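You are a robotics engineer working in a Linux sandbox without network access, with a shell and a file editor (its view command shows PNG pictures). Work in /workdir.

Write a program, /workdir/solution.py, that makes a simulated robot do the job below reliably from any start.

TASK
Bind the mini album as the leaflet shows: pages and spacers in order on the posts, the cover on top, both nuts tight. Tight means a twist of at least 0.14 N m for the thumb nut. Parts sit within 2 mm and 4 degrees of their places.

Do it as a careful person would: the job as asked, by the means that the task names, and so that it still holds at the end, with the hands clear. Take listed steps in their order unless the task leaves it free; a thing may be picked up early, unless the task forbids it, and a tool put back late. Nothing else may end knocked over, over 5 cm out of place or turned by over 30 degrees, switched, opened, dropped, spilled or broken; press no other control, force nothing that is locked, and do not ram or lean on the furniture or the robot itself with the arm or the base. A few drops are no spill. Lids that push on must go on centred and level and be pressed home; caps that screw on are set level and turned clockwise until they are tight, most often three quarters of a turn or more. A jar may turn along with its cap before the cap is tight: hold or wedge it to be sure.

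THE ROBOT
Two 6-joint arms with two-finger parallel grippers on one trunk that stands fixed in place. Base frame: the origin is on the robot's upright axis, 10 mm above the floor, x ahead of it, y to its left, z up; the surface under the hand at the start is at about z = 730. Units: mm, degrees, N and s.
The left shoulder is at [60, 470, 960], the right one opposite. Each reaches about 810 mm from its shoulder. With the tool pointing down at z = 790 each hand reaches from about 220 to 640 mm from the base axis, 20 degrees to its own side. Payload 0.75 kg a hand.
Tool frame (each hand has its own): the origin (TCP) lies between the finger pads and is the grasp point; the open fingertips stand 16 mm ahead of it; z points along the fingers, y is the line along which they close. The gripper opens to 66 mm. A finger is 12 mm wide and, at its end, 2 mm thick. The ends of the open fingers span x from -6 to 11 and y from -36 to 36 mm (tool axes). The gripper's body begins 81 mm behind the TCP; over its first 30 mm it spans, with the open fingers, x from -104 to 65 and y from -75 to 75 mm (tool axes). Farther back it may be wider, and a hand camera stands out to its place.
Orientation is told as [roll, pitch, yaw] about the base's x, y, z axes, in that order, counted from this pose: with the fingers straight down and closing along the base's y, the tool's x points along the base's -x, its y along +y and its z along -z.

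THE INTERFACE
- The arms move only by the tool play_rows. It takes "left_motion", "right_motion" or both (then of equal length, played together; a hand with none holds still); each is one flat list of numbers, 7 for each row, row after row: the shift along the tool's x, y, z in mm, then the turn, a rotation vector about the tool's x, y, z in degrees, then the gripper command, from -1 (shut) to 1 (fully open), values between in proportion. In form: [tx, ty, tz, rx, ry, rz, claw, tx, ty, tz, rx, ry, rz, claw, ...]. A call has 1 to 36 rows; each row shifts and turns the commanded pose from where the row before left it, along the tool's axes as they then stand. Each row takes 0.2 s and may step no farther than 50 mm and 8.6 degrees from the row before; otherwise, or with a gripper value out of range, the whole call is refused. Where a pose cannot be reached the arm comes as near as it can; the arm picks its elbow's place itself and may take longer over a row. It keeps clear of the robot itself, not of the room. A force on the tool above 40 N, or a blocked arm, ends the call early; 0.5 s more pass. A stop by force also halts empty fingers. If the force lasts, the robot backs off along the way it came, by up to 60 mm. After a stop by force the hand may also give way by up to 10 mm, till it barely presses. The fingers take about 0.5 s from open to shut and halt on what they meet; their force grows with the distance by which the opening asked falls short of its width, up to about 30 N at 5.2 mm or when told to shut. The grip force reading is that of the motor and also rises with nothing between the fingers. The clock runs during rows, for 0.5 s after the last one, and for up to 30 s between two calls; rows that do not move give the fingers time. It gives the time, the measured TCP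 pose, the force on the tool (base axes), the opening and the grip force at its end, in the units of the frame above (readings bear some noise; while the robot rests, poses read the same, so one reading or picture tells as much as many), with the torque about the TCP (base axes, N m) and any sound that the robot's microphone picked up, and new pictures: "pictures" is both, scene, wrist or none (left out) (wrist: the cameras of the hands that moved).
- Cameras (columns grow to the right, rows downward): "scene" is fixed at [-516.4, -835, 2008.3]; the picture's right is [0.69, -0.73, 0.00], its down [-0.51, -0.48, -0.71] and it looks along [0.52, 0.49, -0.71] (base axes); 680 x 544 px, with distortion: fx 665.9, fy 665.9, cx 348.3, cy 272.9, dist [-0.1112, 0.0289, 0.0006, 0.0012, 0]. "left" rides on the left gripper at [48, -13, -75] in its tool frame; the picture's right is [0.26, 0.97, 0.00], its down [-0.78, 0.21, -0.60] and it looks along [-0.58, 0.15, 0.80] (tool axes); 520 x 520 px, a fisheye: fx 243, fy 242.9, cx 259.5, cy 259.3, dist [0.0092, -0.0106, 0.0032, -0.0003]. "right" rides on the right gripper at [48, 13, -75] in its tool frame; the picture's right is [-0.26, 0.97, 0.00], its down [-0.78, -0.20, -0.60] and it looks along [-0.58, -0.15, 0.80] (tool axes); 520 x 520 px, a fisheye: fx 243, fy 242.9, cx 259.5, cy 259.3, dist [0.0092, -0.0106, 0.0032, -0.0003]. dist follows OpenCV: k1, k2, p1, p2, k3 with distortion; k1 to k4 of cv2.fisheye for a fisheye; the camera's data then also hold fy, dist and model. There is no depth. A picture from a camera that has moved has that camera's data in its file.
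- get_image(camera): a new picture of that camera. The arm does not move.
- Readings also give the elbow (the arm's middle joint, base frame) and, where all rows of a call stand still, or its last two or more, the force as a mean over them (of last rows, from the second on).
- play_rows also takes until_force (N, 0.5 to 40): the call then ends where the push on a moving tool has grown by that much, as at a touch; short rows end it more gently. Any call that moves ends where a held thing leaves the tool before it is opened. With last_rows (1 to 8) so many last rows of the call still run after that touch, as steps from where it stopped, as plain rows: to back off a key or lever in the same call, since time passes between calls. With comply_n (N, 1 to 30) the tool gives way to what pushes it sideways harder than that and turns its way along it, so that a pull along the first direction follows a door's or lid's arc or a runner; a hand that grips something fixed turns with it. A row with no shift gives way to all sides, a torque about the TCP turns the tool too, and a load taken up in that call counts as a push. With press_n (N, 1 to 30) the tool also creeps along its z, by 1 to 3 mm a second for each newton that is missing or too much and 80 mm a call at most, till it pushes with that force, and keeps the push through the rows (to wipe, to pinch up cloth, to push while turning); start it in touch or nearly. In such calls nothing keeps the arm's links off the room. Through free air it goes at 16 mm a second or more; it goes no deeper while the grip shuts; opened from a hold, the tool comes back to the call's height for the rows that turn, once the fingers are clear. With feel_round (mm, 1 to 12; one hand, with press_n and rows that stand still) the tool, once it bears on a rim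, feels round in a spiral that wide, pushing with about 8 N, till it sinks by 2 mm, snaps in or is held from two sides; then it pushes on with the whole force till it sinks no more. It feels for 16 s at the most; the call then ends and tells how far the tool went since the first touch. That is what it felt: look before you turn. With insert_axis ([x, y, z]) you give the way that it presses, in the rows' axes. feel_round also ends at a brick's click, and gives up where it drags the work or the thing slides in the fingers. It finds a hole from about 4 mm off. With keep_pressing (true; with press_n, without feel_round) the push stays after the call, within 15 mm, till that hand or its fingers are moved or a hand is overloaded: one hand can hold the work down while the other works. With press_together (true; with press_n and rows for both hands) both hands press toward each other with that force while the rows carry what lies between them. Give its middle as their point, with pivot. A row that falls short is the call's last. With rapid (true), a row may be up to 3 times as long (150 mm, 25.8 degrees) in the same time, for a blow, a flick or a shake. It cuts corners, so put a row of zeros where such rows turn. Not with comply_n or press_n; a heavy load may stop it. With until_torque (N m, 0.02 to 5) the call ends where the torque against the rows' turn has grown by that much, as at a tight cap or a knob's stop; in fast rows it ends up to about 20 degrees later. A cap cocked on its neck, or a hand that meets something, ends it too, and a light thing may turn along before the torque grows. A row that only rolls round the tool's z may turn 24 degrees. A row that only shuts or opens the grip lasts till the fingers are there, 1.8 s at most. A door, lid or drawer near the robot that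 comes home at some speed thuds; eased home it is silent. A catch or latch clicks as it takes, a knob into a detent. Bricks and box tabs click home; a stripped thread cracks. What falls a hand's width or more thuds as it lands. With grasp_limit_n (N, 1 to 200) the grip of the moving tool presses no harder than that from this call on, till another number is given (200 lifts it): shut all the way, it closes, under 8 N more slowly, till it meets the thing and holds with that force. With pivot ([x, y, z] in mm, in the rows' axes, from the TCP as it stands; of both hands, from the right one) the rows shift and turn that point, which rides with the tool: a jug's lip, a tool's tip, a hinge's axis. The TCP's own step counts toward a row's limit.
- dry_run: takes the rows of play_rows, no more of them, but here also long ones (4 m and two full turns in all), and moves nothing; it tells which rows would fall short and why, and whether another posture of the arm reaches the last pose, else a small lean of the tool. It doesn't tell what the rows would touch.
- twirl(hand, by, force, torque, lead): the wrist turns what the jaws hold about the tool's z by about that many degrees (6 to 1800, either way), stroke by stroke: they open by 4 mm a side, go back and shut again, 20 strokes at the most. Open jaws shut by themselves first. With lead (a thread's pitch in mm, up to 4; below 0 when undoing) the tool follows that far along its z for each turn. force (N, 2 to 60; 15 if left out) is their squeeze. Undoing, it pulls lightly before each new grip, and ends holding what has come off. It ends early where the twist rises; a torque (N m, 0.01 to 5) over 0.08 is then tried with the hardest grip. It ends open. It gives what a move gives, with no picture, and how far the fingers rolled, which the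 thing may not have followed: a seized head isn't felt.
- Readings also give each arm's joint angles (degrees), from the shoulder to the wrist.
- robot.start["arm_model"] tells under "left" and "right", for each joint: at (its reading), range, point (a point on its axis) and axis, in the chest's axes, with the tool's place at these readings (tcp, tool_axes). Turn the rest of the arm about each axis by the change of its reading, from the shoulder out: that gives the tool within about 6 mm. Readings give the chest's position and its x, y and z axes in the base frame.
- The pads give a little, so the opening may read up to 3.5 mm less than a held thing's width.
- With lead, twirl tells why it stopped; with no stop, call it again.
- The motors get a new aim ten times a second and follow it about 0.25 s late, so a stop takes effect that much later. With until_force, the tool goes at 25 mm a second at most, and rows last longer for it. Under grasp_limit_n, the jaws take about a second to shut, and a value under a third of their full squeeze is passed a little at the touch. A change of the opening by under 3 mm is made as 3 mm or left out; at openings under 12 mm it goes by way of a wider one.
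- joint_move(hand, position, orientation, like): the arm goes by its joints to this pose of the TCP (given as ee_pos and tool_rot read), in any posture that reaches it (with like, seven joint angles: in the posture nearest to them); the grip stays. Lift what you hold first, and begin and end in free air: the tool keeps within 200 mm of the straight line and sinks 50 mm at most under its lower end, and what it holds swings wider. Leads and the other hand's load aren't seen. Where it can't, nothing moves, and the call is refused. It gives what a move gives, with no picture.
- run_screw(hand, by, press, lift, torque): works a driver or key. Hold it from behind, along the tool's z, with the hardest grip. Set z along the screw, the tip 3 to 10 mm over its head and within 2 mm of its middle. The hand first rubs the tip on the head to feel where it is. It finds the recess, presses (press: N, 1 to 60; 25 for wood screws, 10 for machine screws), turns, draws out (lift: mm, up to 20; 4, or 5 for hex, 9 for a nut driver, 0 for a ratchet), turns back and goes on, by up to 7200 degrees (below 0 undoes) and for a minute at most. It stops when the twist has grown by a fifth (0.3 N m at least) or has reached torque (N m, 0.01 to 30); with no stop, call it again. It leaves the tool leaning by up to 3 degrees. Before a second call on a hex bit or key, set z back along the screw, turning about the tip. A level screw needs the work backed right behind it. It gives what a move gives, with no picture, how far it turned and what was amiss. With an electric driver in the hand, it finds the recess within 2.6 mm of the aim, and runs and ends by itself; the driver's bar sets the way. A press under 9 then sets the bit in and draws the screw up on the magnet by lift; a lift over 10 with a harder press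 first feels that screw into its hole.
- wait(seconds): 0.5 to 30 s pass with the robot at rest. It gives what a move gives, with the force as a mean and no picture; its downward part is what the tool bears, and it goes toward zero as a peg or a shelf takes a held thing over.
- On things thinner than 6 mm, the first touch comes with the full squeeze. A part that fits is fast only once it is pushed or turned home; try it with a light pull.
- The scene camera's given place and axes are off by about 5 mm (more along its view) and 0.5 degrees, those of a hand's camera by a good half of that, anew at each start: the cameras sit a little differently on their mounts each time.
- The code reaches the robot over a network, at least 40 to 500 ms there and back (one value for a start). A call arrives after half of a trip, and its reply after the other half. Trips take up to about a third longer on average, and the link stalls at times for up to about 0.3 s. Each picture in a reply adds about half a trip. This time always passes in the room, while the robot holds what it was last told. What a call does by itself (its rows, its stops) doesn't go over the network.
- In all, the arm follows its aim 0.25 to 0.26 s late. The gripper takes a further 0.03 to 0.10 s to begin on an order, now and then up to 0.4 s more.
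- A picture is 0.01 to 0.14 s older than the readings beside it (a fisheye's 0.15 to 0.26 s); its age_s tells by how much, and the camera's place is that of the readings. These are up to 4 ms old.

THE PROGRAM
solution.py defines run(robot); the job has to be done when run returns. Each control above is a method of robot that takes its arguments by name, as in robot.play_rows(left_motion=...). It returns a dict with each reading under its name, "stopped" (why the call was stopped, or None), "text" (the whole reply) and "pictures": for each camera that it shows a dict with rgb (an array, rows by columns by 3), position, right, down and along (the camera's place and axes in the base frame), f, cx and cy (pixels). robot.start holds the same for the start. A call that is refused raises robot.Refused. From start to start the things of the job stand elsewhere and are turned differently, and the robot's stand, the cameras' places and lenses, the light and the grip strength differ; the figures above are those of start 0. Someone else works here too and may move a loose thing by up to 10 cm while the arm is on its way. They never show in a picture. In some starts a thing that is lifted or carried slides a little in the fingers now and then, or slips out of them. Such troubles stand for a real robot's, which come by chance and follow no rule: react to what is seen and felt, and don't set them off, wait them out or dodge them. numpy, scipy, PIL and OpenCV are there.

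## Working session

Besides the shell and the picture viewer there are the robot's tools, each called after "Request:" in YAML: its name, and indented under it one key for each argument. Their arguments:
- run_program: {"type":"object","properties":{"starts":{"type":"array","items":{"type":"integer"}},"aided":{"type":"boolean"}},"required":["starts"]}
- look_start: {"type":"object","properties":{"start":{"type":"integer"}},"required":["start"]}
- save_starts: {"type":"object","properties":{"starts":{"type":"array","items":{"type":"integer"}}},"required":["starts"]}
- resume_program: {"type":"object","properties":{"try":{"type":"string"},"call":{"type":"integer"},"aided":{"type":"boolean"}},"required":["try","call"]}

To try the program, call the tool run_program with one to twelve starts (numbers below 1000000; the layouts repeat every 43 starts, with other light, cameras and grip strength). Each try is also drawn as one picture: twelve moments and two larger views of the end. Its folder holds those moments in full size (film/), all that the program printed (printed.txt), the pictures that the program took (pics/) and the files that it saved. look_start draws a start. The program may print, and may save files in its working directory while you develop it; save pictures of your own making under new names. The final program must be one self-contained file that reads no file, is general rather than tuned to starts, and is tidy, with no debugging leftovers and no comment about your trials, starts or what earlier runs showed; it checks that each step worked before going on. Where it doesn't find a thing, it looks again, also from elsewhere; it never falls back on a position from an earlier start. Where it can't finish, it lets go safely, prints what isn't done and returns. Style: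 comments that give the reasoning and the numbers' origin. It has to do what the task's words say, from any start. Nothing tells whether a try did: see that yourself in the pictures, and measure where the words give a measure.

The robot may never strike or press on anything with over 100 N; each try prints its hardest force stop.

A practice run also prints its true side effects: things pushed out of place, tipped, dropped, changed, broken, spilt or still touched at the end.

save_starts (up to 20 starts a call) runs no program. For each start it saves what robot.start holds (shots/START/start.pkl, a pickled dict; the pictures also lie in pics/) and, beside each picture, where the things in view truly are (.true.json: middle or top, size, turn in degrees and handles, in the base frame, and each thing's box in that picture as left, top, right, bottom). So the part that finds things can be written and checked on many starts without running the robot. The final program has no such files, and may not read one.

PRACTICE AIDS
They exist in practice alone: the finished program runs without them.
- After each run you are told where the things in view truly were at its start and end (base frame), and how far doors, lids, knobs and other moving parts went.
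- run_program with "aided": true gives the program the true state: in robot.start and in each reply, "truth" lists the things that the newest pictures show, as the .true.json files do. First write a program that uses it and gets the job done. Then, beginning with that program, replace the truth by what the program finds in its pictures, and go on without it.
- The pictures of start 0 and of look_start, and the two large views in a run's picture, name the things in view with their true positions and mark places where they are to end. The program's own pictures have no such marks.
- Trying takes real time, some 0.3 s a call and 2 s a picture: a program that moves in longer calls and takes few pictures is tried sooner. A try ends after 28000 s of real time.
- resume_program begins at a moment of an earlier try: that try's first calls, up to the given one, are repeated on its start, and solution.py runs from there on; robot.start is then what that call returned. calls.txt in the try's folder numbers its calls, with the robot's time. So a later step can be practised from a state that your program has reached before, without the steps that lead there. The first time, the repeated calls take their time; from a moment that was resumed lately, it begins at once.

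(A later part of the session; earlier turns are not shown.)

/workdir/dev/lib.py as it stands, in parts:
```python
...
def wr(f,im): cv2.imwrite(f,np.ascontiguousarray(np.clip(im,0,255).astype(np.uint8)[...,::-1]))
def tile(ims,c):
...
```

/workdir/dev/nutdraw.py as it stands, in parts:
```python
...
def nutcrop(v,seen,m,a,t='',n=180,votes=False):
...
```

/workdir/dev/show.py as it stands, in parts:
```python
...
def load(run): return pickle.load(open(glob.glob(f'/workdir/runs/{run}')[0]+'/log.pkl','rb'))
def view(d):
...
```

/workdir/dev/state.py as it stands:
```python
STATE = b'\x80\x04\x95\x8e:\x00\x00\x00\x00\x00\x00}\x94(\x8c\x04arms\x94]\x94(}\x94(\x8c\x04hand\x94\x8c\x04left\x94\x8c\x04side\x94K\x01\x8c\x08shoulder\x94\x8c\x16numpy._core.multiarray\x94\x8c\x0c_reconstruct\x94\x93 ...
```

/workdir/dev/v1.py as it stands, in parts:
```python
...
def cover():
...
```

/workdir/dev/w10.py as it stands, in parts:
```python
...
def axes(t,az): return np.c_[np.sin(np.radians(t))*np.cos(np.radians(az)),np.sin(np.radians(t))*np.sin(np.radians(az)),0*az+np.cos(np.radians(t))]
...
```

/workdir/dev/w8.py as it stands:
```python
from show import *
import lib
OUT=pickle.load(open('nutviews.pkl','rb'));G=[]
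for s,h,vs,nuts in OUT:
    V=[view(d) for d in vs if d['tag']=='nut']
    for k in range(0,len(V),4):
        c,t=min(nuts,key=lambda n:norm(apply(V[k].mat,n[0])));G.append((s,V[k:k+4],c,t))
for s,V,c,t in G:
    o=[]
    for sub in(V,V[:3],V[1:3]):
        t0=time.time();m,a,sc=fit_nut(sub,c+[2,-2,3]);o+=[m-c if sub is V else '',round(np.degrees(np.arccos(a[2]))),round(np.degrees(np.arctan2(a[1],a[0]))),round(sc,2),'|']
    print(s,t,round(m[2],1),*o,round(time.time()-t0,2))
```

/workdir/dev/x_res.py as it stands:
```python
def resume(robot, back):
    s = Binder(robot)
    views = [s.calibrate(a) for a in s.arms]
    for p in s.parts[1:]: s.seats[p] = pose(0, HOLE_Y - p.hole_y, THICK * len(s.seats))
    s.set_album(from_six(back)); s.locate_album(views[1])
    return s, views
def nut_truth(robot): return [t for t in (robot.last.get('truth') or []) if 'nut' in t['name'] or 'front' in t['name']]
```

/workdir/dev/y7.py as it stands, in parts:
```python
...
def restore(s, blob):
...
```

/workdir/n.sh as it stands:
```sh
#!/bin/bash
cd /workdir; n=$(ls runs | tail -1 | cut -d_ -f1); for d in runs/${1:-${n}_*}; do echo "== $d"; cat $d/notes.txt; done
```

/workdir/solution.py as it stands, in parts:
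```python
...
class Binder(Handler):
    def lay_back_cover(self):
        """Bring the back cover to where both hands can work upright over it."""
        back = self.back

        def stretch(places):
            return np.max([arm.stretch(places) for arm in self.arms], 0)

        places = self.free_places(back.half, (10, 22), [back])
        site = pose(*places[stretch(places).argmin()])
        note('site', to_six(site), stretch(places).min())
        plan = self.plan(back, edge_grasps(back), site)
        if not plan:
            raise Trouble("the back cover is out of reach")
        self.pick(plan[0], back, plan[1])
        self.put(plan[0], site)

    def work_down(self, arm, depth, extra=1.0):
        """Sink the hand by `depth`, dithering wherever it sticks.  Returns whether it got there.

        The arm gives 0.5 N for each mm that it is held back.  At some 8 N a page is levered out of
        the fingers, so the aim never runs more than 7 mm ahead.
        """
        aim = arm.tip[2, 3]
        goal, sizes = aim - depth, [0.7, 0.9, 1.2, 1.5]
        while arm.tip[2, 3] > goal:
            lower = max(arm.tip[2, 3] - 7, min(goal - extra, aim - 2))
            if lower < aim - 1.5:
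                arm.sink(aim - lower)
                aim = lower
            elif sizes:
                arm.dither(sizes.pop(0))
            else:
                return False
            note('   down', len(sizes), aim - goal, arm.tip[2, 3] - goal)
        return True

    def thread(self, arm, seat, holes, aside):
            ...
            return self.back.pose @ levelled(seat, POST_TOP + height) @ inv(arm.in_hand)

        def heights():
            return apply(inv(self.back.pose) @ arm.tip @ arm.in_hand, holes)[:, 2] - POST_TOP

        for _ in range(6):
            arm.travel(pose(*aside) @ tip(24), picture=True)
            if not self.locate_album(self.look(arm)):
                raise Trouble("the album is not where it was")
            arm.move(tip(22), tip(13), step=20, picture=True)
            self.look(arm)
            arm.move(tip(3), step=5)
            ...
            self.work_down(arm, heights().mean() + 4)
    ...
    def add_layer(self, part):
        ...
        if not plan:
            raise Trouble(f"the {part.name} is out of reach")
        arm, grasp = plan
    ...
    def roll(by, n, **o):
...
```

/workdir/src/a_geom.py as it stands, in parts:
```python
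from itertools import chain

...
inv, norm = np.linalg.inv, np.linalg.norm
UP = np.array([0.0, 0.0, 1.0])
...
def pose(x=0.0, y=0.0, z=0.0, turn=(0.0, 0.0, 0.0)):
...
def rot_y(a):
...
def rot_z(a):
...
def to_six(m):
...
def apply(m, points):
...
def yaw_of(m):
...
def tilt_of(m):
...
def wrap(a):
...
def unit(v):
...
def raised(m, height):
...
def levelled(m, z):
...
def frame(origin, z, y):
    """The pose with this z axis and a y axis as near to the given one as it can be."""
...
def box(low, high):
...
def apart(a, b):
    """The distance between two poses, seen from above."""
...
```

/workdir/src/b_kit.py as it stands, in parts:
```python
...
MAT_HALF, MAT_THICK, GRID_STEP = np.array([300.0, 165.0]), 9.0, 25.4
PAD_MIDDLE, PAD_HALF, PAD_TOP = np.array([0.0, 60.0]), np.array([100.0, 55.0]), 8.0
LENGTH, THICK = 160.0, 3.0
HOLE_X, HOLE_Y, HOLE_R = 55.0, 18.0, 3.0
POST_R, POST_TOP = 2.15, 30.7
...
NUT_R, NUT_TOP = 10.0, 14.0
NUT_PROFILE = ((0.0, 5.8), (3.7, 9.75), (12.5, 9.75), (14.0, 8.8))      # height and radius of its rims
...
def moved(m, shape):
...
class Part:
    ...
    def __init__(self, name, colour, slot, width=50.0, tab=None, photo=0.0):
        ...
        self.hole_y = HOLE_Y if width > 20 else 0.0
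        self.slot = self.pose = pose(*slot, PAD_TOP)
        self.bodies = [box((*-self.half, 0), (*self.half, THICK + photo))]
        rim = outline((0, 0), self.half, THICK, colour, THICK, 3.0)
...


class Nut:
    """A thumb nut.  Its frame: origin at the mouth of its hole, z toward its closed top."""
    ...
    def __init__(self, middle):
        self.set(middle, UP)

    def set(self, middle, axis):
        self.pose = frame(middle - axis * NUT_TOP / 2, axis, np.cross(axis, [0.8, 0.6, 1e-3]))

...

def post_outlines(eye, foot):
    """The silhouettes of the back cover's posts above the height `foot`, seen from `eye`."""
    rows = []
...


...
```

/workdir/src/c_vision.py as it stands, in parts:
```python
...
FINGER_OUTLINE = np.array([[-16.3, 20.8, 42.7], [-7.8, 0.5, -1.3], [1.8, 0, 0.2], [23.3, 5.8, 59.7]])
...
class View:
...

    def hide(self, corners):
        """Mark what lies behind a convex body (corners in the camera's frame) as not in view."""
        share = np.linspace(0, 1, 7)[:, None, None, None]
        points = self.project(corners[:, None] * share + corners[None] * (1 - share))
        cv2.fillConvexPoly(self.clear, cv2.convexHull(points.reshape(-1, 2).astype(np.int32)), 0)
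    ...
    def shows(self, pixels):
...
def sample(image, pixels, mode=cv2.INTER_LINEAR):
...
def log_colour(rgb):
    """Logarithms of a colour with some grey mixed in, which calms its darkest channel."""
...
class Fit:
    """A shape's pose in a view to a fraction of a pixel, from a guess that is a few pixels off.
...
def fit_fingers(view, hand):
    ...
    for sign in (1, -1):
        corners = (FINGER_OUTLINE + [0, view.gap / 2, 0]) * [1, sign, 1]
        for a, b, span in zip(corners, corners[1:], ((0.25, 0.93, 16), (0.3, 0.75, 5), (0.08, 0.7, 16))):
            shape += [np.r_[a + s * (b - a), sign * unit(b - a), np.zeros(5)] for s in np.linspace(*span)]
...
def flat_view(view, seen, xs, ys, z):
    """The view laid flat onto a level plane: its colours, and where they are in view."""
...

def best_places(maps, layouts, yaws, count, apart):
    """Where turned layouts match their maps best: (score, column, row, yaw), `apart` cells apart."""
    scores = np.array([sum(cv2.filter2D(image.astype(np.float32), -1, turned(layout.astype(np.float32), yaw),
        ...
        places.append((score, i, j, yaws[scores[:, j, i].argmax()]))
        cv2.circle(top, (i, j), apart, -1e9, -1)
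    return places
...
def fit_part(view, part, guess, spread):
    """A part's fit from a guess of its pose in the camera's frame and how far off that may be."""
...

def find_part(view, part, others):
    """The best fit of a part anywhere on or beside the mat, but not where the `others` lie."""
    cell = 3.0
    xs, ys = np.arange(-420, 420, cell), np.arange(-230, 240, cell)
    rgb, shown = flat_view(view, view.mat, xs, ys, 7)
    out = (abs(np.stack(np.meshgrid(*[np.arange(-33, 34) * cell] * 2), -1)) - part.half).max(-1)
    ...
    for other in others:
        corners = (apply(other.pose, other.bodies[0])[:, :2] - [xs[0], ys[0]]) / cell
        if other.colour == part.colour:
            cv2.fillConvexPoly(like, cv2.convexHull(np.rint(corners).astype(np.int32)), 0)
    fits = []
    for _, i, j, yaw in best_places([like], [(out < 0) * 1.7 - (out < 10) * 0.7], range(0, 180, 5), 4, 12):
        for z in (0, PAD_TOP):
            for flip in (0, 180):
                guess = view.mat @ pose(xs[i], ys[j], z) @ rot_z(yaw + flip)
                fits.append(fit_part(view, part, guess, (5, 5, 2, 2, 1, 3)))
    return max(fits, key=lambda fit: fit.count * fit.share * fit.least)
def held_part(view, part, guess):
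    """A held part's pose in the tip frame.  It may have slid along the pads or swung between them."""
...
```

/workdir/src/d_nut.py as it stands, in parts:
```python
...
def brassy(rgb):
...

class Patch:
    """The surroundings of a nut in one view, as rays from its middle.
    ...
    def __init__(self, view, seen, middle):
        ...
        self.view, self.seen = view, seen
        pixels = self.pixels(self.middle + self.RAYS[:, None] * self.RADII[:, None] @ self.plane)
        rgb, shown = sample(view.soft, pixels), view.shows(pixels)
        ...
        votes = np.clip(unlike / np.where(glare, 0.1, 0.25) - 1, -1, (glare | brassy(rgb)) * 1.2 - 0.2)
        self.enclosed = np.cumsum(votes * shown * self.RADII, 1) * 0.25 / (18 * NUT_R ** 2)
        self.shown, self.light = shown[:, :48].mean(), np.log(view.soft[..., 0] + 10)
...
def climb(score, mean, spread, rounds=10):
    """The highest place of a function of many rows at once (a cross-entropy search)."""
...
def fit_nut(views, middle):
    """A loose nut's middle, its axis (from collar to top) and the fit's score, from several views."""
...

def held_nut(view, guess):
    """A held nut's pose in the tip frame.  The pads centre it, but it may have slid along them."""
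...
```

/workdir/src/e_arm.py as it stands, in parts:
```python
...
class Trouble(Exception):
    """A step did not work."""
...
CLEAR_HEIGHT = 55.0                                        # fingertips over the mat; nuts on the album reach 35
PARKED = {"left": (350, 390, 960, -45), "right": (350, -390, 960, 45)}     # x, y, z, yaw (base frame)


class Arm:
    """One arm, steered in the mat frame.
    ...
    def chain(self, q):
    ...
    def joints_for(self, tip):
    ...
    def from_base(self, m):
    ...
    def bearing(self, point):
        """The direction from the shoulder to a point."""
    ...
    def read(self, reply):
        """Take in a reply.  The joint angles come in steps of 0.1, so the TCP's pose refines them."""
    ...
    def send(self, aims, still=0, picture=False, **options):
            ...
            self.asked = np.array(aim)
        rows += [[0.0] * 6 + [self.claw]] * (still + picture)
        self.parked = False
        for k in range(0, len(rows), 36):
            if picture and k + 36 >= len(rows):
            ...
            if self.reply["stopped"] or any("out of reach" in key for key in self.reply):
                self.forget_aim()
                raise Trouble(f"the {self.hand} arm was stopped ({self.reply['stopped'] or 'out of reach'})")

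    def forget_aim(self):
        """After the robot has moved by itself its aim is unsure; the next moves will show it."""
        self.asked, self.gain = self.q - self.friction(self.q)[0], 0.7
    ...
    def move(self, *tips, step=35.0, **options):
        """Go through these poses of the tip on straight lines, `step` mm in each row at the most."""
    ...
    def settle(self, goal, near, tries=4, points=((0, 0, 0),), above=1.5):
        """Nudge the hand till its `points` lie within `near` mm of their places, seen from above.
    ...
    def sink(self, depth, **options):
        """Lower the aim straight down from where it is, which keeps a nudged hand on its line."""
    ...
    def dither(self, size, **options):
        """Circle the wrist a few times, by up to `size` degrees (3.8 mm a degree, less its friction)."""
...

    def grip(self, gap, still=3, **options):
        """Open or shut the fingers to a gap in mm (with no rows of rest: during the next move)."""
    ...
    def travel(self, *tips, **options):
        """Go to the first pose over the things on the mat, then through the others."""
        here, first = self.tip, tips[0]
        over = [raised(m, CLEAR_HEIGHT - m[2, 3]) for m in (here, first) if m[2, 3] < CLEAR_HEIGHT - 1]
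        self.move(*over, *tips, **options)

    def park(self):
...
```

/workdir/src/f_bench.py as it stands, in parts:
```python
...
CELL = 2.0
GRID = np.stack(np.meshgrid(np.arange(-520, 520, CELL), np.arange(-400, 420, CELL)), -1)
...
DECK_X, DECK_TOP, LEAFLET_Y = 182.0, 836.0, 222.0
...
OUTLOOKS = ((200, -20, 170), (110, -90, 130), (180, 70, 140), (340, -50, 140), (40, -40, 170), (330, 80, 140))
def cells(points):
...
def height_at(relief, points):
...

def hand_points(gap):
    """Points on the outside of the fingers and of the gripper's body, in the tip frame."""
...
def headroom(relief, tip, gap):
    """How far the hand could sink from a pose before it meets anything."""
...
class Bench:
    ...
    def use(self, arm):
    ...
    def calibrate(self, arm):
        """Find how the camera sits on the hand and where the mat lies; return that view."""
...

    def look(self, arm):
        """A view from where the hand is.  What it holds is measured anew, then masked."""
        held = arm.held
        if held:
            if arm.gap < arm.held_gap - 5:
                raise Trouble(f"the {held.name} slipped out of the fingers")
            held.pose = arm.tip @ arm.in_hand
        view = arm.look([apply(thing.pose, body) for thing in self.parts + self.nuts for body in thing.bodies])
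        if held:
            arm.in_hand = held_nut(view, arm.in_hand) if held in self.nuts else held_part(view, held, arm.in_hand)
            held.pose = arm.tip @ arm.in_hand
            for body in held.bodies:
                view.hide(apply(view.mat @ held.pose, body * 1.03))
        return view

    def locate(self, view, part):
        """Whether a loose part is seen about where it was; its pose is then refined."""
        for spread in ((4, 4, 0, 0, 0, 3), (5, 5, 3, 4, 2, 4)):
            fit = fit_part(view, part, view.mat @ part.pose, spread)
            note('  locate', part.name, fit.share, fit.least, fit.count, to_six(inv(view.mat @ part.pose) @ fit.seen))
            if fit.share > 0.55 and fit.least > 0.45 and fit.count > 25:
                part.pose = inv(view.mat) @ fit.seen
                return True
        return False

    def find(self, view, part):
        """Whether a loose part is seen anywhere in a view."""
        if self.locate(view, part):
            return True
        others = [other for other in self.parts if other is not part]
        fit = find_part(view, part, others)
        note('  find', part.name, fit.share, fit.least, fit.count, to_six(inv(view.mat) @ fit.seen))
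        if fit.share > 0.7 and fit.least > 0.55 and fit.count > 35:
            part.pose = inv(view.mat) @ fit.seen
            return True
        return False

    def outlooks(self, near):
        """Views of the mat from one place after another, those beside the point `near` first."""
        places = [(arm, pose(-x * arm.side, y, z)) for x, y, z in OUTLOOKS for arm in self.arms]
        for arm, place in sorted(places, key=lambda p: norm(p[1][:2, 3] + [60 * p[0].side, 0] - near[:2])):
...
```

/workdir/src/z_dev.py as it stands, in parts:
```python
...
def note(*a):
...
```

```bash
cd /workdir; ./n.sh | cut -c1-300
```

```text
== runs/032_start2
[c1 v-1] step [ 3.63 -0.34 28.02] -4.59 1.40 18.40 0.10 []
[c2 v-1] step [ 3.66 -1.28 28.  ] -1.68 1.49 18.40 0.16 []
[c4 v-1] step [ 3.74 -1.38 28.01] 1.20 1.61 18.40 0.15 [-93.0, -180.0]
[c5 v-1] step [ 3.64 -1.44 27.88] 4.30 1.51 18.40 0.14 []
[c6 v-1] step [ 3.48 -1.7  27.89] 7.29 1.52 18.40 0.19 []
[c8 v-1] step [ 3.5  -1.75 27.88] 10.29 1.52 18.40 0.20 [-93.0, 173.0]
[c9 v-1] step [ 3.51 -1.77 27.88] 13.04 1.78 18.40 0.21 []
[c10 v-1] step [ 3.44 -1.91 27.88] 16.10 1.72 18.40 0.19 []
[c12 v-1] step [ 3.4  -2.62 27.78] 19.00 1.82 18.40 0.19 [-93.0, 166.0]
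[c13 v-1] step [ 3.37 -2.71 27.79] 22.10 1.72 18.40 0.19 []
[c14 v-1] step [ 3.42 -2.68 27.78] 25.02 1.79 18.40 0.21 []
[c16 v-1] step [ 3.4  -2.69 27.79] 28.22 1.60 18.40 0.21 [-93.0, 161.0]
[c17 v-1] step [ 3.42 -2.77 27.77] 31.72 1.09 18.10 -0.01 []
[c18 v-1] step [ 3.38 -2.82 27.79] 34.50 1.32 17.80 0.05 []
[c20 v-1] step [ 3.44 -2.8  27.77] 37.32 1.49 17.70 0.11 [-92.0, 160.0]
[c21 v-1] step [ 3.49 -2.75 27.76] 40.22 1.59 17.60 0.17 []
[c22 v-1] step [ 3.52 -2.76 27.76] 43.52 1.30 16.20 -0.01 []
[c23 v-1]    !! play_rows stopped in row 2 (right hand): the held thing left the tool; the commanded pose is now the measured one {'stopped in row 2 (right hand)': 'the held thing left the tool; the commanded pose is now the measured one'}
[c24 v-1] step [ 3.89 -1.96 27.89] 46.93 0.00 0.00 -0.04 [-77.0, 175.0]
[c25 v-1] step [ 4.07 -1.65 27.9 ] 49.81 0.12 0.00 0.00 []
[c26 v-1] step [ 4.28 -1.85 27.88] 52.42 0.51 0.00 -0.03 []
[c28 v-1] step [ 4.5  -1.49 27.89] 62.52 0.41 0.00 -0.01 [-77.0, 175.0]
[c29 v-1] step [ 4.64 -2.6  27.38] 72.13 0.80 0.00 0.04 []
[c30 v-1] step [ 4.8  -2.54 27.34] 82.72 0.21 0.00 -0.03 []
[c32 v-1] step [ 4.81 -2.46 27.36] 92.71 0.22 0.00 0.03 [-77.0, 175.0]
[c33 v-1] step [ 4.49 -2.05 27.41] 102.41 0.52 0.00 0.00 []
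[c34 v-1] step [ 4.76 -2.07 27.7 ] 112.61 0.32 0.00 0.00 []
[c36 v-1] step [ 4.62 -2.3  27.68] 122.32 0.61 0.00 0.02 [-77.0, 175.0]
[c37 v-1] step [ 4.75 -2.3  27.77] 132.31 0.62 0.00 -0.05 []
[c38 v-1] step [ 4.28 -2.08 27.75] 142.69 0.23 0.00 0.02 []
[c40 v-1] step [ 4.39 -1.84 27.75] 152.60 0.33 0.00 0.00 [-77.0, 175.0]
[c40 v-1] cpu 0.30
```

```bash
cd /workdir && cat dev/x1.py | head -40; cd dev; python w8.py; python tab3.py | cut -c1-200
```

```text
def run(robot):
    s = X(robot); a = s.arms['right']; w = s.arms['left']; b = s.back
    s.pick(a, b, tilt=15, depth=1.)
    s.put(a, b, s.site())
    p = s.parts[1]; s.pick(a, p)
    w.move(b.pose @ pose(-180, 0, 90) @ rot_y(-25), b.pose @ pose(-170, 10, 50) @ rot_y(-25), still=2, picture=True)
    v0 = s.look(w); f0 = Fit(v0, v0.mat @ b.pose, b.shape, (2, 2, .1, .05, .05, 2)); note('watch', f0.share, to_six(inv(v0.mat @ b.pose) @ f0.seen)); b0 = b.pose
    def track():
        v = w.picture(); v.hide(apply(v0.mat, corners(p, a.tip @ p.inhand)))
        f = Fit(v, f0.seen @ inv(b0) @ b.pose, b.shape, (2, 2, .01, .01, .01, 2)); b.pose = level(b0 @ inv(f0.seen) @ f.seen, 0); return to_six(inv(b0) @ b.pose)[[0, 1, 5]]
    a.move(up(b.pose, 70) @ inv(p.inhand), up(b.pose, 45) @ inv(p.inhand), still=1, picture=True); s.inhand(s.look(a, p), p)
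    def rel(): return to_six(inv(b.pose @ pose(0, 18, 0)) @ a.tip @ p.inhand @ pose(0, 18, 0))
    rng = np.random.default_rng(0); bias = np.zeros(6); r = rel()
    def aim(z, d, off=np.zeros(6)):
        q = a.joints_for(b.pose @ pose(0, 0, z) @ from_six(bias + off) @ inv(p.inhand)); sag, band = a.friction(q)
        dq = a.joints_for(b.pose @ pose(0, 0, z + d) @ from_six(bias + off) @ inv(p.inhand)) - q
        return q - sag + band * np.sign(dq) * [0, 1, 0, 0, 0, 0], band * [1, 0, 1, 1, 1, 1]
    for i in range(24):
        off = np.r_[rng.normal(0, .7 * (i > 11), 2), 0, 0, 0, 0]
        top, band = aim(38, 1, off); z = 34 if i < 4 else 22
        a.send([aim(max(r[2], 20) + 1, 1, off)[0], aim(32, 1, off)[0], top, top] + [aim(38 - k * .6, -1, off)[0] + band * (1.3 - k * .2) * (-1) ** k for k in range(7)] + [aim(y, -1, off)[0] for y in np.linspace(34, z, 6)], still=1, picture=True)
        s.inhand(s.look(a, p), p); NOTES.pop(); r0 = rel(); t = track(); r = rel()
        note('peck', off[:2], r0, 'back', t, 'now', r[[0, 1, 5]], a.reply['right_ft_force'][2])
        if i < 4: bias -= .6 * (r - [0, 0, 34, 0, 0, 0])
        elif 1: bias -= .25 * (r - off) * [1, 1, 0, 0, 0, 1]
0 0 6.4 [ 0.79 -0.17 -0.98] 2 93 1.43 |  3 -14 1.42 |  2 94 1.44 | 0.37
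0 28 -0.7 [-0.63  0.51 -0.64] 29 69 1.12 |  28 71 1.12 |  27 68 1.16 | 0.4
5 180 -2.6 [ 2.1   2.85 -1.25] 175 81 1.35 |  176 96 1.34 |  175 85 1.38 | 0.38
5 0 6.2 [-0.55 -0.06 -0.72] 5 58 1.47 |  4 42 1.47 |  5 31 1.47 | 0.41
6 85 -0.8 [-0.54 -1.27 -0.54] 97 123 1.18 |  97 123 1.1 |  98 122 1.13 | 0.4
6 0 6.0 [-0.15  0.75 -1.03] 3 144 1.33 |  3 147 1.33 |  3 113 1.37 | 0.37
22 47 -0.6 [ 0.87  1.14 -0.24] 48 101 0.9 |  48 100 0.93 |  48 100 0.98 | 0.36
22 0 6.1 [-0.02 -0.22 -1.16] 3 -3 1.38 |  5 -21 1.37 |  5 -9 1.42 | 0.39
20 0 6.3 [-0.64  1.91  0.12] 2 34 1.46 |  2 6 1.45 |  1 78 1.48 | 0.37
20 0 -2.6 [ 2.4  -0.66  0.49] 4 104 1.19 |  4 104 1.18 |  3 112 1.2 | 0.39Traceback (most recent call last):
  File "/workdir/dev/tab3.py", line 6, in <module>
    for t in json.load(open(f'shots/{s}/pics/000_{c}.true.json'))['things']:
                       ~~~~^^^^^^^^^^^^^^^^^^^^^^^^^^^^^^^^^^^^^
FileNotFoundError: [Errno 2] No such file or directory: 'shots/0/pics/000_scene.true.json'
```

```bash
cd /workdir && python dev/tab3.py | cut -c1-200; cd dev; python - <<'E'
from show import *
from nutdraw import nutcrop
OUT=pickle.load(open('nutviews.pkl','rb'));ims=[]
for s,h,vs,nuts in OUT:
    V=[view(d) for d in vs if d['tag']=='nut']
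    for k in range(0,len(V),4):
        c,t=min(nuts,key=lambda n:norm(apply(V[k].mat,n[0])))
        if t or s==20 and k:
            m,a,sc=fit_nut(V[k:k+4],c);print(s,[(inv(v.mat)[:3,3]-c).round() for v in V[k:k+4]])
            ims+=[nutcrop(v,v.mat,m,a,f'{s} {t}',150) for v in V[k:k+4]]
wr('a.png',tile(ims,8))
E
```

```text
 0 yaw   -6 blue 423 cover 353 spR 299 green 531 yel 457 spL 398 pad 631/536 site (498, -40, -125) [225.  -0.] mid 532 nuts [(383, 0), (592, 28)]
 1 yaw  -11 blue 505 cover 441 spR 392 green 592 yel 507 spL 434 pad 643/630 site (530, 25, -125) [304.   1.] mid 557 nuts [(468, 0), (671, 0)]
 2 yaw   -3 blue 526 cover 452 spR 391 green 559 yel 481 spL 415 pad 642/623 site (529, -5, -125) [299.   3.] mid 554 nuts [(342, 0), (364, 0)]
 3 yaw   -8 blue 498 cover 435 spR 388 green 537 yel 453 spL 382 pad 600/625 site (514, 45, -125) [264.  -2.] mid 541 nuts [(448, 0), (541, 0)]
 4 yaw   14 blue 607 cover 521 spR 446 green 489 yel 428 spL 384 pad 621/650 site (529, -25, -125) [303.  -1.] mid 558 nuts [(428, 0), (417, 0)]
 5 yaw   -3 blue 480 cover 401 spR 335 green 580 yel 507 spL 448 pad 681/563 site (521, -70, -125) [284.   1.] mid 581 nuts [(497, 0), (665, 180)]
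 6 yaw   -8 blue 533 cover 478 spR 440 green 495 yel 408 spL 332 pad 538/677 site (505, 115, -125) [242.   2.] mid 601 nuts [(621, 0), (562, 85)]
 7 yaw   -7 blue 441 cover 368 spR 311 green 564 yel 488 spL 426 pad 656/547 site (510, -50, -125) [256.   2.] mid 553 nuts [(512, 0), (408, 0)]
 8 yaw   -8 blue 502 cover 441 spR 395 green 527 yel 443 spL 371 pad 587/633 site (511, 55, -125) [259.   1.] mid 551 nuts [(499, 0), (669, 0)]
 9 yaw  -13 blue 470 cover 412 spR 371 green 567 yel 482 spL 408 pad 618/608 site (514, 35, -125) [266.   1.] mid 539 nuts [(691, 24), (597, 0)]
10 yaw   14 blue 577 cover 498 spR 431 green 379 yel 315 spL 272 pad 509/657 site (502, 50, -125) [234.  -2.] mid 548 nuts [(501, 0), (462, 0)]
11 yaw   14 blue 687 cover 609 spR 544 green 409 yel 329 spL 264 pad 494/770 site (537, 145, -125) [320.   0.] mid 659 nuts [(526, 0), (492, 0)]
12 yaw   13 blue 613 cover 534 spR 467 green 412 yel 342 spL 289 pad 526/690 site (518, 65, -125) [275.   2.] mid 579 nuts [(718, 0), (622, 0)]
13 yaw    8 blue 576 cover 490 spR 414 green 566 yel 502 spL 452 pad 689/618 site (538, -75, -125) [320.  -1.] mid 600 nuts [(417, 0), (688, 0)]
14 yaw   -3 blue 579 cover 509 spR 452 green 554 yel 470 spL 399 pad 614/686 site (537, 60, -125) [321.  -0.] mid 589 nuts [(727, 0), (356, 0)]
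15 yaw   13 blue 665 cover 582 spR 511 green 484 yel 411 spL 353 pad 588/724 site (550, 55, -125) [346.   0.] mid 606 nuts [(518, 0), (472, 0)]
16 yaw   14 blue 624 cover 540 spR 468 green 466 yel 400 spL 350 pad 588/679 site (533, 15, -125) [307.   2.] mid 560 nuts [(476, 0), (278, 0)]
17 yaw  -11 blue 505 cover 426 spR 359 green 701 yel 621 spL 552 pad 771/586 site (567, -100, -125) [377.   0.] mid 655 nuts [(566, 0), (349, 0)]
18 yaw  -11 blue 484 cover 405 spR 339 green 686 yel 607 spL 539 pad 760/567 site (557, -105, -125) [357.   2.] mid 646 nuts [(714, 0), (623, 22)]
19 yaw   -2 blue 647 cover 583 spR 533 green 523 yel 435 spL 358 pad 554/769 site (540, 160, -125) [323.  -2.] mid 678 nuts [(376, 0), (673, 0)]
20 yaw   -9 blue 540 cover 472 spR 418 green 605 yel 520 spL 447 pad 656/654 site (543, 30, -125) [330.  -2.] mid 572 nuts [(700, 0), (351, 0)]
21 yaw    1 blue 551 cover 470 spR 401 green 575 yel 501 spL 440 pad 672/624 site (538, -35, -125) [320.  -1.] mid 570 nuts [(475, 0), (440, 0)]
22 yaw   30 blue 693 cover 603 spR 523 green 485 yel 451 spL 434 pad 659/666 site (536, -100, -125) [318.  -1.] mid 608 nuts [(582, 0), (524, 47)]
23 yaw   -9 blue 399 cover 321 spR 258 green 608 yel 535 spL 476 pad 709/491 site (511, -110, -125) [258.  -2.] mid 608 nuts [(482, 0), (297, 0)]
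24 yaw    0 blue 547 cover 467 spR 399 green 581 yel 506 spL 444 pad 675/623 site (538, -35, -125) [322.  -1.] mid 571 nuts [(529, 0), (507, 0)]
25 yaw    9 blue 659 cover 585 spR 522 green 447 yel 366 spL 297 pad 523/752 site (536, 130, -125) [316.  -2.] mid 646 nuts [(506, 0), (448, 0)]
26 yaw  -11 blue 463 cover 391 spR 335 green 622 yel 541 spL 472 pad 693/570 site (532, -50, -125) [307.   2.] mid 580 nuts [(421, 0), (526, 0)]
27 yaw   -5 blue 543 cover 467 spR 405 green 606 yel 526 spL 458 pad 679/636 site (546, -15, -125) [337.   1.] mid 576 nuts [(516, 0), (598, 0)]
28 yaw  -10 blue 540 cover 477 spR 429 green 587 yel 501 spL 425 pad 629/666 site (535, 60, -125) [313.  -1.] mid 580 nuts [(506, 0), (457, 0)]
29 yaw  -14 blue 485 cover 428 spR 387 green 585 yel 498 spL 423 pad 626/624 site (520, 45, -125) [283.  -0.] mid 547 nuts [(452, 0), (475, 0)]
0 [array([ 63., -79., 156.]), array([ 20., -86., 134.]), array([ 88., -44., 135.]), array([ 52., -66., 114.])]
5 [array([ -62., -116.,  162.]), array([-89., -76., 141.]), array([ -11., -110.,  143.]), array([ -53., -100.,  121.])]
6 [array([-10., -97., 160.]), array([-52., -86., 137.]), array([ 35., -88., 137.]), array([ -7., -97., 115.])]
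22 [array([-96., -75., 156.]), array([-100.,  -28.,  135.]), array([-44., -87., 135.]), array([-68., -58., 113.])]
```

View /workdir/dev/a.png

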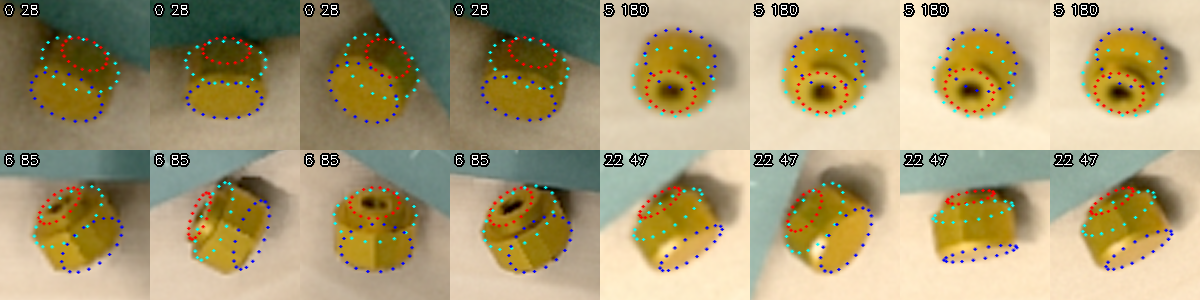

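```bash
cd /workdir && python - <<'E'
p='src/d_nut.py';s=open(p).read()
a=s.index("        pixels = self.pixels(self.middle + self.RAYS");b=s.index("        self.enclosed")
s=s[:a]+'''        points = self.middle + self.RAYS[:, None] * self.RADII[:, None] @ self.plane
        pixels = self.pixels(points)
        rgb, shown = sample(view.soft, pixels), view.shows(pixels)
        log = log_colour(rgb)
        log -= 0.8 * log.mean(-1, keepdims=True)                  # shade counts less than hue
        # Under glare the top has the table's colour, so the table is no excuse over the mat.
        on_mat = (abs(behind(view, apply(inv(view.mat) @ seen, points), 0)[..., :2]) < MAT_HALF - 1.5).all(-1)
        ring = shown & ~brassy(rgb) & np.isin(self.RADII, self.RADII[68::6])
        unlike = (norm(log[:, :, None] - log[ring], axis=-1) + (on_mat[..., None] & ~on_mat[ring])).min(-1, initial=1)
        glare = warm(rgb) & (rgb[..., 0] > 180) & (rgb[..., 1] > 145)
        votes = np.clip(unlike / np.where(glare, 0.1, 0.25) - 1, -1, (glare | brassy(rgb)) * 1.2 - 0.2)
'''+s[b:]
s=s.replace('''class Patch:''','''def warm(rgb):
    return (rgb[..., 0] > 0.95 * rgb[..., 1]) & (rgb[..., 2] < 0.85 * rgb[..., 1])


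def behind(view, points, z):
    """Where the lines of sight through points meet the level z."""
    eye = inv(view.mat)[:3, 3]
    return eye + (points - eye) * (eye[2] - z) / np.maximum(eye[2] - points[..., 2:], 1)


class Patch:''')
s=s[:s.index("def held_nut")]+'''def shift_nut(view, seen, guess, free):
    """A nut's pose and its score in one view, if it can only have shifted along the `free` axes."""
    middle = expected = apply(guess, UP * NUT_TOP / 2)

    def score(rows):
        return patch.score(rows, np.tile(guess[:3, 2], (len(rows), 1))) - 0.03 * np.tanh(abs(rows - expected)[:, 2])

    for spread in (3, 1):
        patch = Patch(view, seen, middle)
        middle, value = climb(score, middle, spread * np.array(free), 7)
    note('  nut', value, middle, middle - expected)
    return pose(*middle - expected) @ guess, value


def held_nut(view, guess):
    """A held nut's pose in the tip frame.  The pads centre it, but it may have slid along them."""
    in_hand, score = shift_nut(view, view.hand, pose(y=-apply(guess, UP * NUT_TOP / 2)[1]) @ guess, (1, 0.3, 1))
    if score < 0.45:
        raise Trouble("the nut is not seen in the fingers")
    return in_hand


def nut_spots(view, ground, things, risers):
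    """What may be loose nuts in a view, as (middle, score).  `ground` is a map of heights."""
    rgb, shown = flat_view(view, view.mat, GRID[0, :, 0], GRID[:, 0, 1], NUT_TOP / 2)
    bare = (abs(behind(view, np.dstack([GRID, 0 * ground + NUT_TOP / 2]), 0)[..., :2]) < MAT_HALF - 3).all(-1)
    mask = shown & (brassy(rgb) | warm(rgb) & bare & ~footprints(risers, 6)) & ~footprints(things, 4)
    reach = norm(np.mgrid[-9:10, -9:10], axis=0) * CELL
    disc, ring = reach < 9, (reach > 14) & (reach < 19)
    spots, mask = [], mask & (ground < 20) & (abs(GRID[..., 0]) < 420)
    for strength, i, j, _ in best_places([mask], [disc / disc.sum() - ring / ring.sum()], [0], 5, 11):
        if strength < 0.2:
            break
        middle = behind(view, np.r_[GRID[j, i], NUT_TOP / 2], min(ground[j, i], PAD_TOP) + NUT_TOP / 2)
        for spread in (4, 2):
            patch = Patch(view, view.mat, middle)
            row, value = climb(lambda rows: patch.score(rows[:, :3], unit(rows[:, 3:])),
                               np.r_[middle, UP], [spread, spread, 0, 0.4, 0.4, 0.4], 5)
            middle = row[:3]
        note('  spot', middle, strength, value, norm(apply(view.mat, middle)))
        if value > 0.2:
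            spots.append((middle, value))
    return spots
'''
open(p,'w').write(s)

p='src/b_kit.py';s=open(p).read()
s=s.replace('''        self.set(middle, UP)

''','''        self.set(middle, UP)
        self.tight = False

''')
s=s.replace('''def post_outlines''','''def nut_height(tilt):
    """How high a nut's middle is when it rests at a tilt."""
    c, s = np.cos(np.radians(tilt)), abs(np.sin(np.radians(tilt)))
    return max((NUT_TOP / 2 - z) * c + r * s for z, r in NUT_PROFILE)


def corners(things):
    """The things' bodies where they lie."""
    return [apply(thing.pose, body) for thing in things for body in thing.bodies]


def post_outlines''')
s=s.replace('''        self.slot = self.pose = pose(*slot, PAD_TOP)
''','''        self.holes = np.array([[x, self.hole_y, 0] for x in (-HOLE_X, HOLE_X)])
        self.slot = self.pose = pose(*slot, PAD_TOP)
''')
open(p,'w').write(s)

p='src/e_arm.py';s=open(p).read()
s=s.replace('''        rows += [[0.0] * 6 + [self.claw]] * (still + picture)
        self.parked = False
''','''        self.play(rows + self.rest(still), picture, **options)

    def rest(self, count):
        return [[0.0] * 6 + [self.claw]] * count

    def play(self, rows, picture=False, **options):
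        """Play rows.  A picture is a little older than its readings, so a row of rest goes before it."""
        rows, self.parked = rows + self.rest(picture), False
''')
s=s.replace('''                self.forget_aim()
                raise Trouble(f"the {self.hand} arm was stopped ({self.reply['stopped'] or 'out of reach'})")
''','''                self.forget_aim()
                why = self.reply["stopped"] or "out of reach"
                if "torque grew" not in why:
                    raise Trouble(f"the {self.hand} arm was stopped ({why})")
''')
s=s.replace('''    def grip(self, gap''','''    def roll(self, angle, wait=0, **options):
        """Turn the hand clockwise about its axis, after `wait` rows for the fingers."""
        count = int(abs(angle) / 23.9) + 1
        step = round(angle / count, 2)
        self.asked[5] -= self.side * step * count
        self.play(self.rest(wait) + [[0.0] * 5 + [step, self.claw]] * count, **options)

    @property
    def rolled(self):
        """How far clockwise the hand stands from the middle of its range."""
        return -self.side * self.q[5]

    @property
    def twist(self):
        """The torque with which the upright hand turns clockwise."""
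        return self.reply[self.hand + "_ft_torque"][2]

    def grip(self, gap''')
s=s.replace('''        here, first = self.tip, tips[0]
        over = [raised(m, CLEAR_HEIGHT - m[2, 3]) for m in (here, first) if m[2, 3] < CLEAR_HEIGHT - 1]
        self.move(*over, *tips, **options)
''','''        ends = self.tip, tips[0]
        swings = isinstance(self.held, Part) and abs(wrap(yaw_of(ends[1]) - yaw_of(ends[0]))) > 40
        lifts = [SWING_HEIGHT - m[2, 3] if swings else lift_for(m) for m in ends]
        self.move(*[raised(m, lift) for m, lift in zip(ends, lifts) if lift > 1], *tips, **options)
''')
s=s.replace('''PARKED = {''','''SWING_HEIGHT = 105.0                                       # a long part that is turned must clear the deck
PARKED = {''')
s=s.replace('''class Arm:''','''def lift_for(tip):
    """How far a hand has to rise to travel.  Leaning by over 25 degrees, its camera hangs low."""
    return max(0, CLEAR_HEIGHT + 80 * max(0, tip[2, 0] - 0.42) - tip[2, 3])


class Arm:''')
open(p,'w').write(s)

p='src/f_bench.py';s=open(p).read()
s=s.replace('''def hand_points''','''def widened(image, margin):
    """A map in which all that is high or marked is wider by a margin (or by one in x and one in y)."""
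    size = 2 * np.ceil(np.broadcast_to(margin, 2) / CELL).astype(int) + 1
    return cv2.dilate(image, np.ones(size[::-1], np.uint8))


def footprints(bodies, margin):
    marks = np.zeros(GRID.shape[:2], np.uint8)
    for body in bodies:
        cv2.fillConvexPoly(marks, cv2.convexHull(cells(body)), 1)
    return widened(marks, margin) > 0


@lru_cache
def hand_points''')
s=s[:s.index("    def look(self, arm)")]+'''    def look(self, arm):
        """A view from where the hand is.  What it holds is measured anew, then masked."""
        held = arm.held
        if held:
            if arm.gap < arm.held_gap - 5:
                raise Trouble(f"the {held.name} slipped out of the fingers")
            held.pose = arm.tip @ arm.in_hand
        view = arm.look(corners(self.parts + self.nuts))
        if held:
            arm.in_hand = held_nut(view, arm.in_hand) if held in self.nuts else held_part(view, held, arm.in_hand)
            held.pose = arm.tip @ arm.in_hand
            for body in held.bodies:
                view.hide(apply(view.mat @ held.pose, body * 1.03))
        return view

    def outlooks(self, near):
        """Views of the mat from one place after another, those beside the point `near` first."""
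        places = [(arm, pose(-x * arm.side, y, z)) for x, y, z in OUTLOOKS for arm in self.arms]
        for arm, place in sorted(places, key=lambda p: norm(p[1][:2, 3] + [30 * p[0].side, 0] - near[:2])):
            tips = [place @ rot_z(arm.bearing(place[:3, 3]) - 15 * arm.side) @ rot_y(-lean) for lean in (10, 30)]
            yield from self.view_from(arm, tips)

    def view_from(self, arm, tips):
        """A list with the view from the first of these poses that the hand can take, or an empty one."""
        relief = self.relief()
        for tip in tips:
            if arm.room(tip) > 0 and arm.room(raised(tip, lift_for(tip))) > 0 and headroom(relief, tip, 66) > 15:
                self.use(arm)
                arm.grip(66, 0)
                arm.travel(tip, picture=True)
                view = self.look(arm)
                return [view] if view.placed else []
        return []

    def close_views(self, point, distance, turns):
        """Views of a point from several sides, by the nearer arm."""
        arm = min(self.arms, key=lambda a: a.stretch(point))
        for turn in turns:
            yield from self.view_from(arm, [pose(*point) @ rot_z(arm.bearing(point) + share * turn * arm.side)
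                                            @ rot_y(-lean) @ pose(0, 0, distance + lean / 2)
                                            for share in (1, 0.5) for lean in (0, 15, 30, 42)])

    # ---- loose things

    def locate(self, view, thing):
        """Whether a thing is seen about where it was; its pose is then refined."""
        if thing in self.nuts:
            found, score = shift_nut(view, view.mat, thing.pose, (1, 1, 0))
            if score > 0.45:
                thing.pose = found
            return score > 0.45
        for spread in ((4, 4, 0, 0, 0, 3), (5, 5, 3, 4, 2, 4), (4, 4, 8, 12, 4, 3)):
            fit = fit_part(view, thing, view.mat @ thing.pose, spread)
            note('  locate', thing.name, fit.share, fit.least, fit.count, to_six(inv(view.mat @ thing.pose) @ fit.seen))
            if fit.share > 0.6 and fit.least > 0.5 and fit.count > 25:
                thing.pose = inv(view.mat) @ fit.seen
                return True
        return False

    def find(self, view, part):
        """Whether a loose part is seen anywhere in a view."""
        if self.locate(view, part):
            return True
        fit = find_part(view, part, [other for other in self.parts if other is not part], (0, PAD_TOP))
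        note('  find', part.name, fit.share, fit.least, fit.count, to_six(inv(view.mat) @ fit.seen))
        if fit.share > 0.7 and fit.least > 0.55 and fit.count > 35:
            part.pose = inv(view.mat) @ fit.seen
            return True
        return False

    def search(self, part, views=()):
        """Look for a part in the views at hand, then from over its last place, then from elsewhere."""
        point = part.pose[:3, 3]
        for view in chain(views, self.close_views(point, 100, [-20]), self.outlooks(point)):
            if self.find(view, part):
                return
        raise Trouble(f"the {part.name} was not found")

    def search_nuts(self, views=(), near=(0, 100)):
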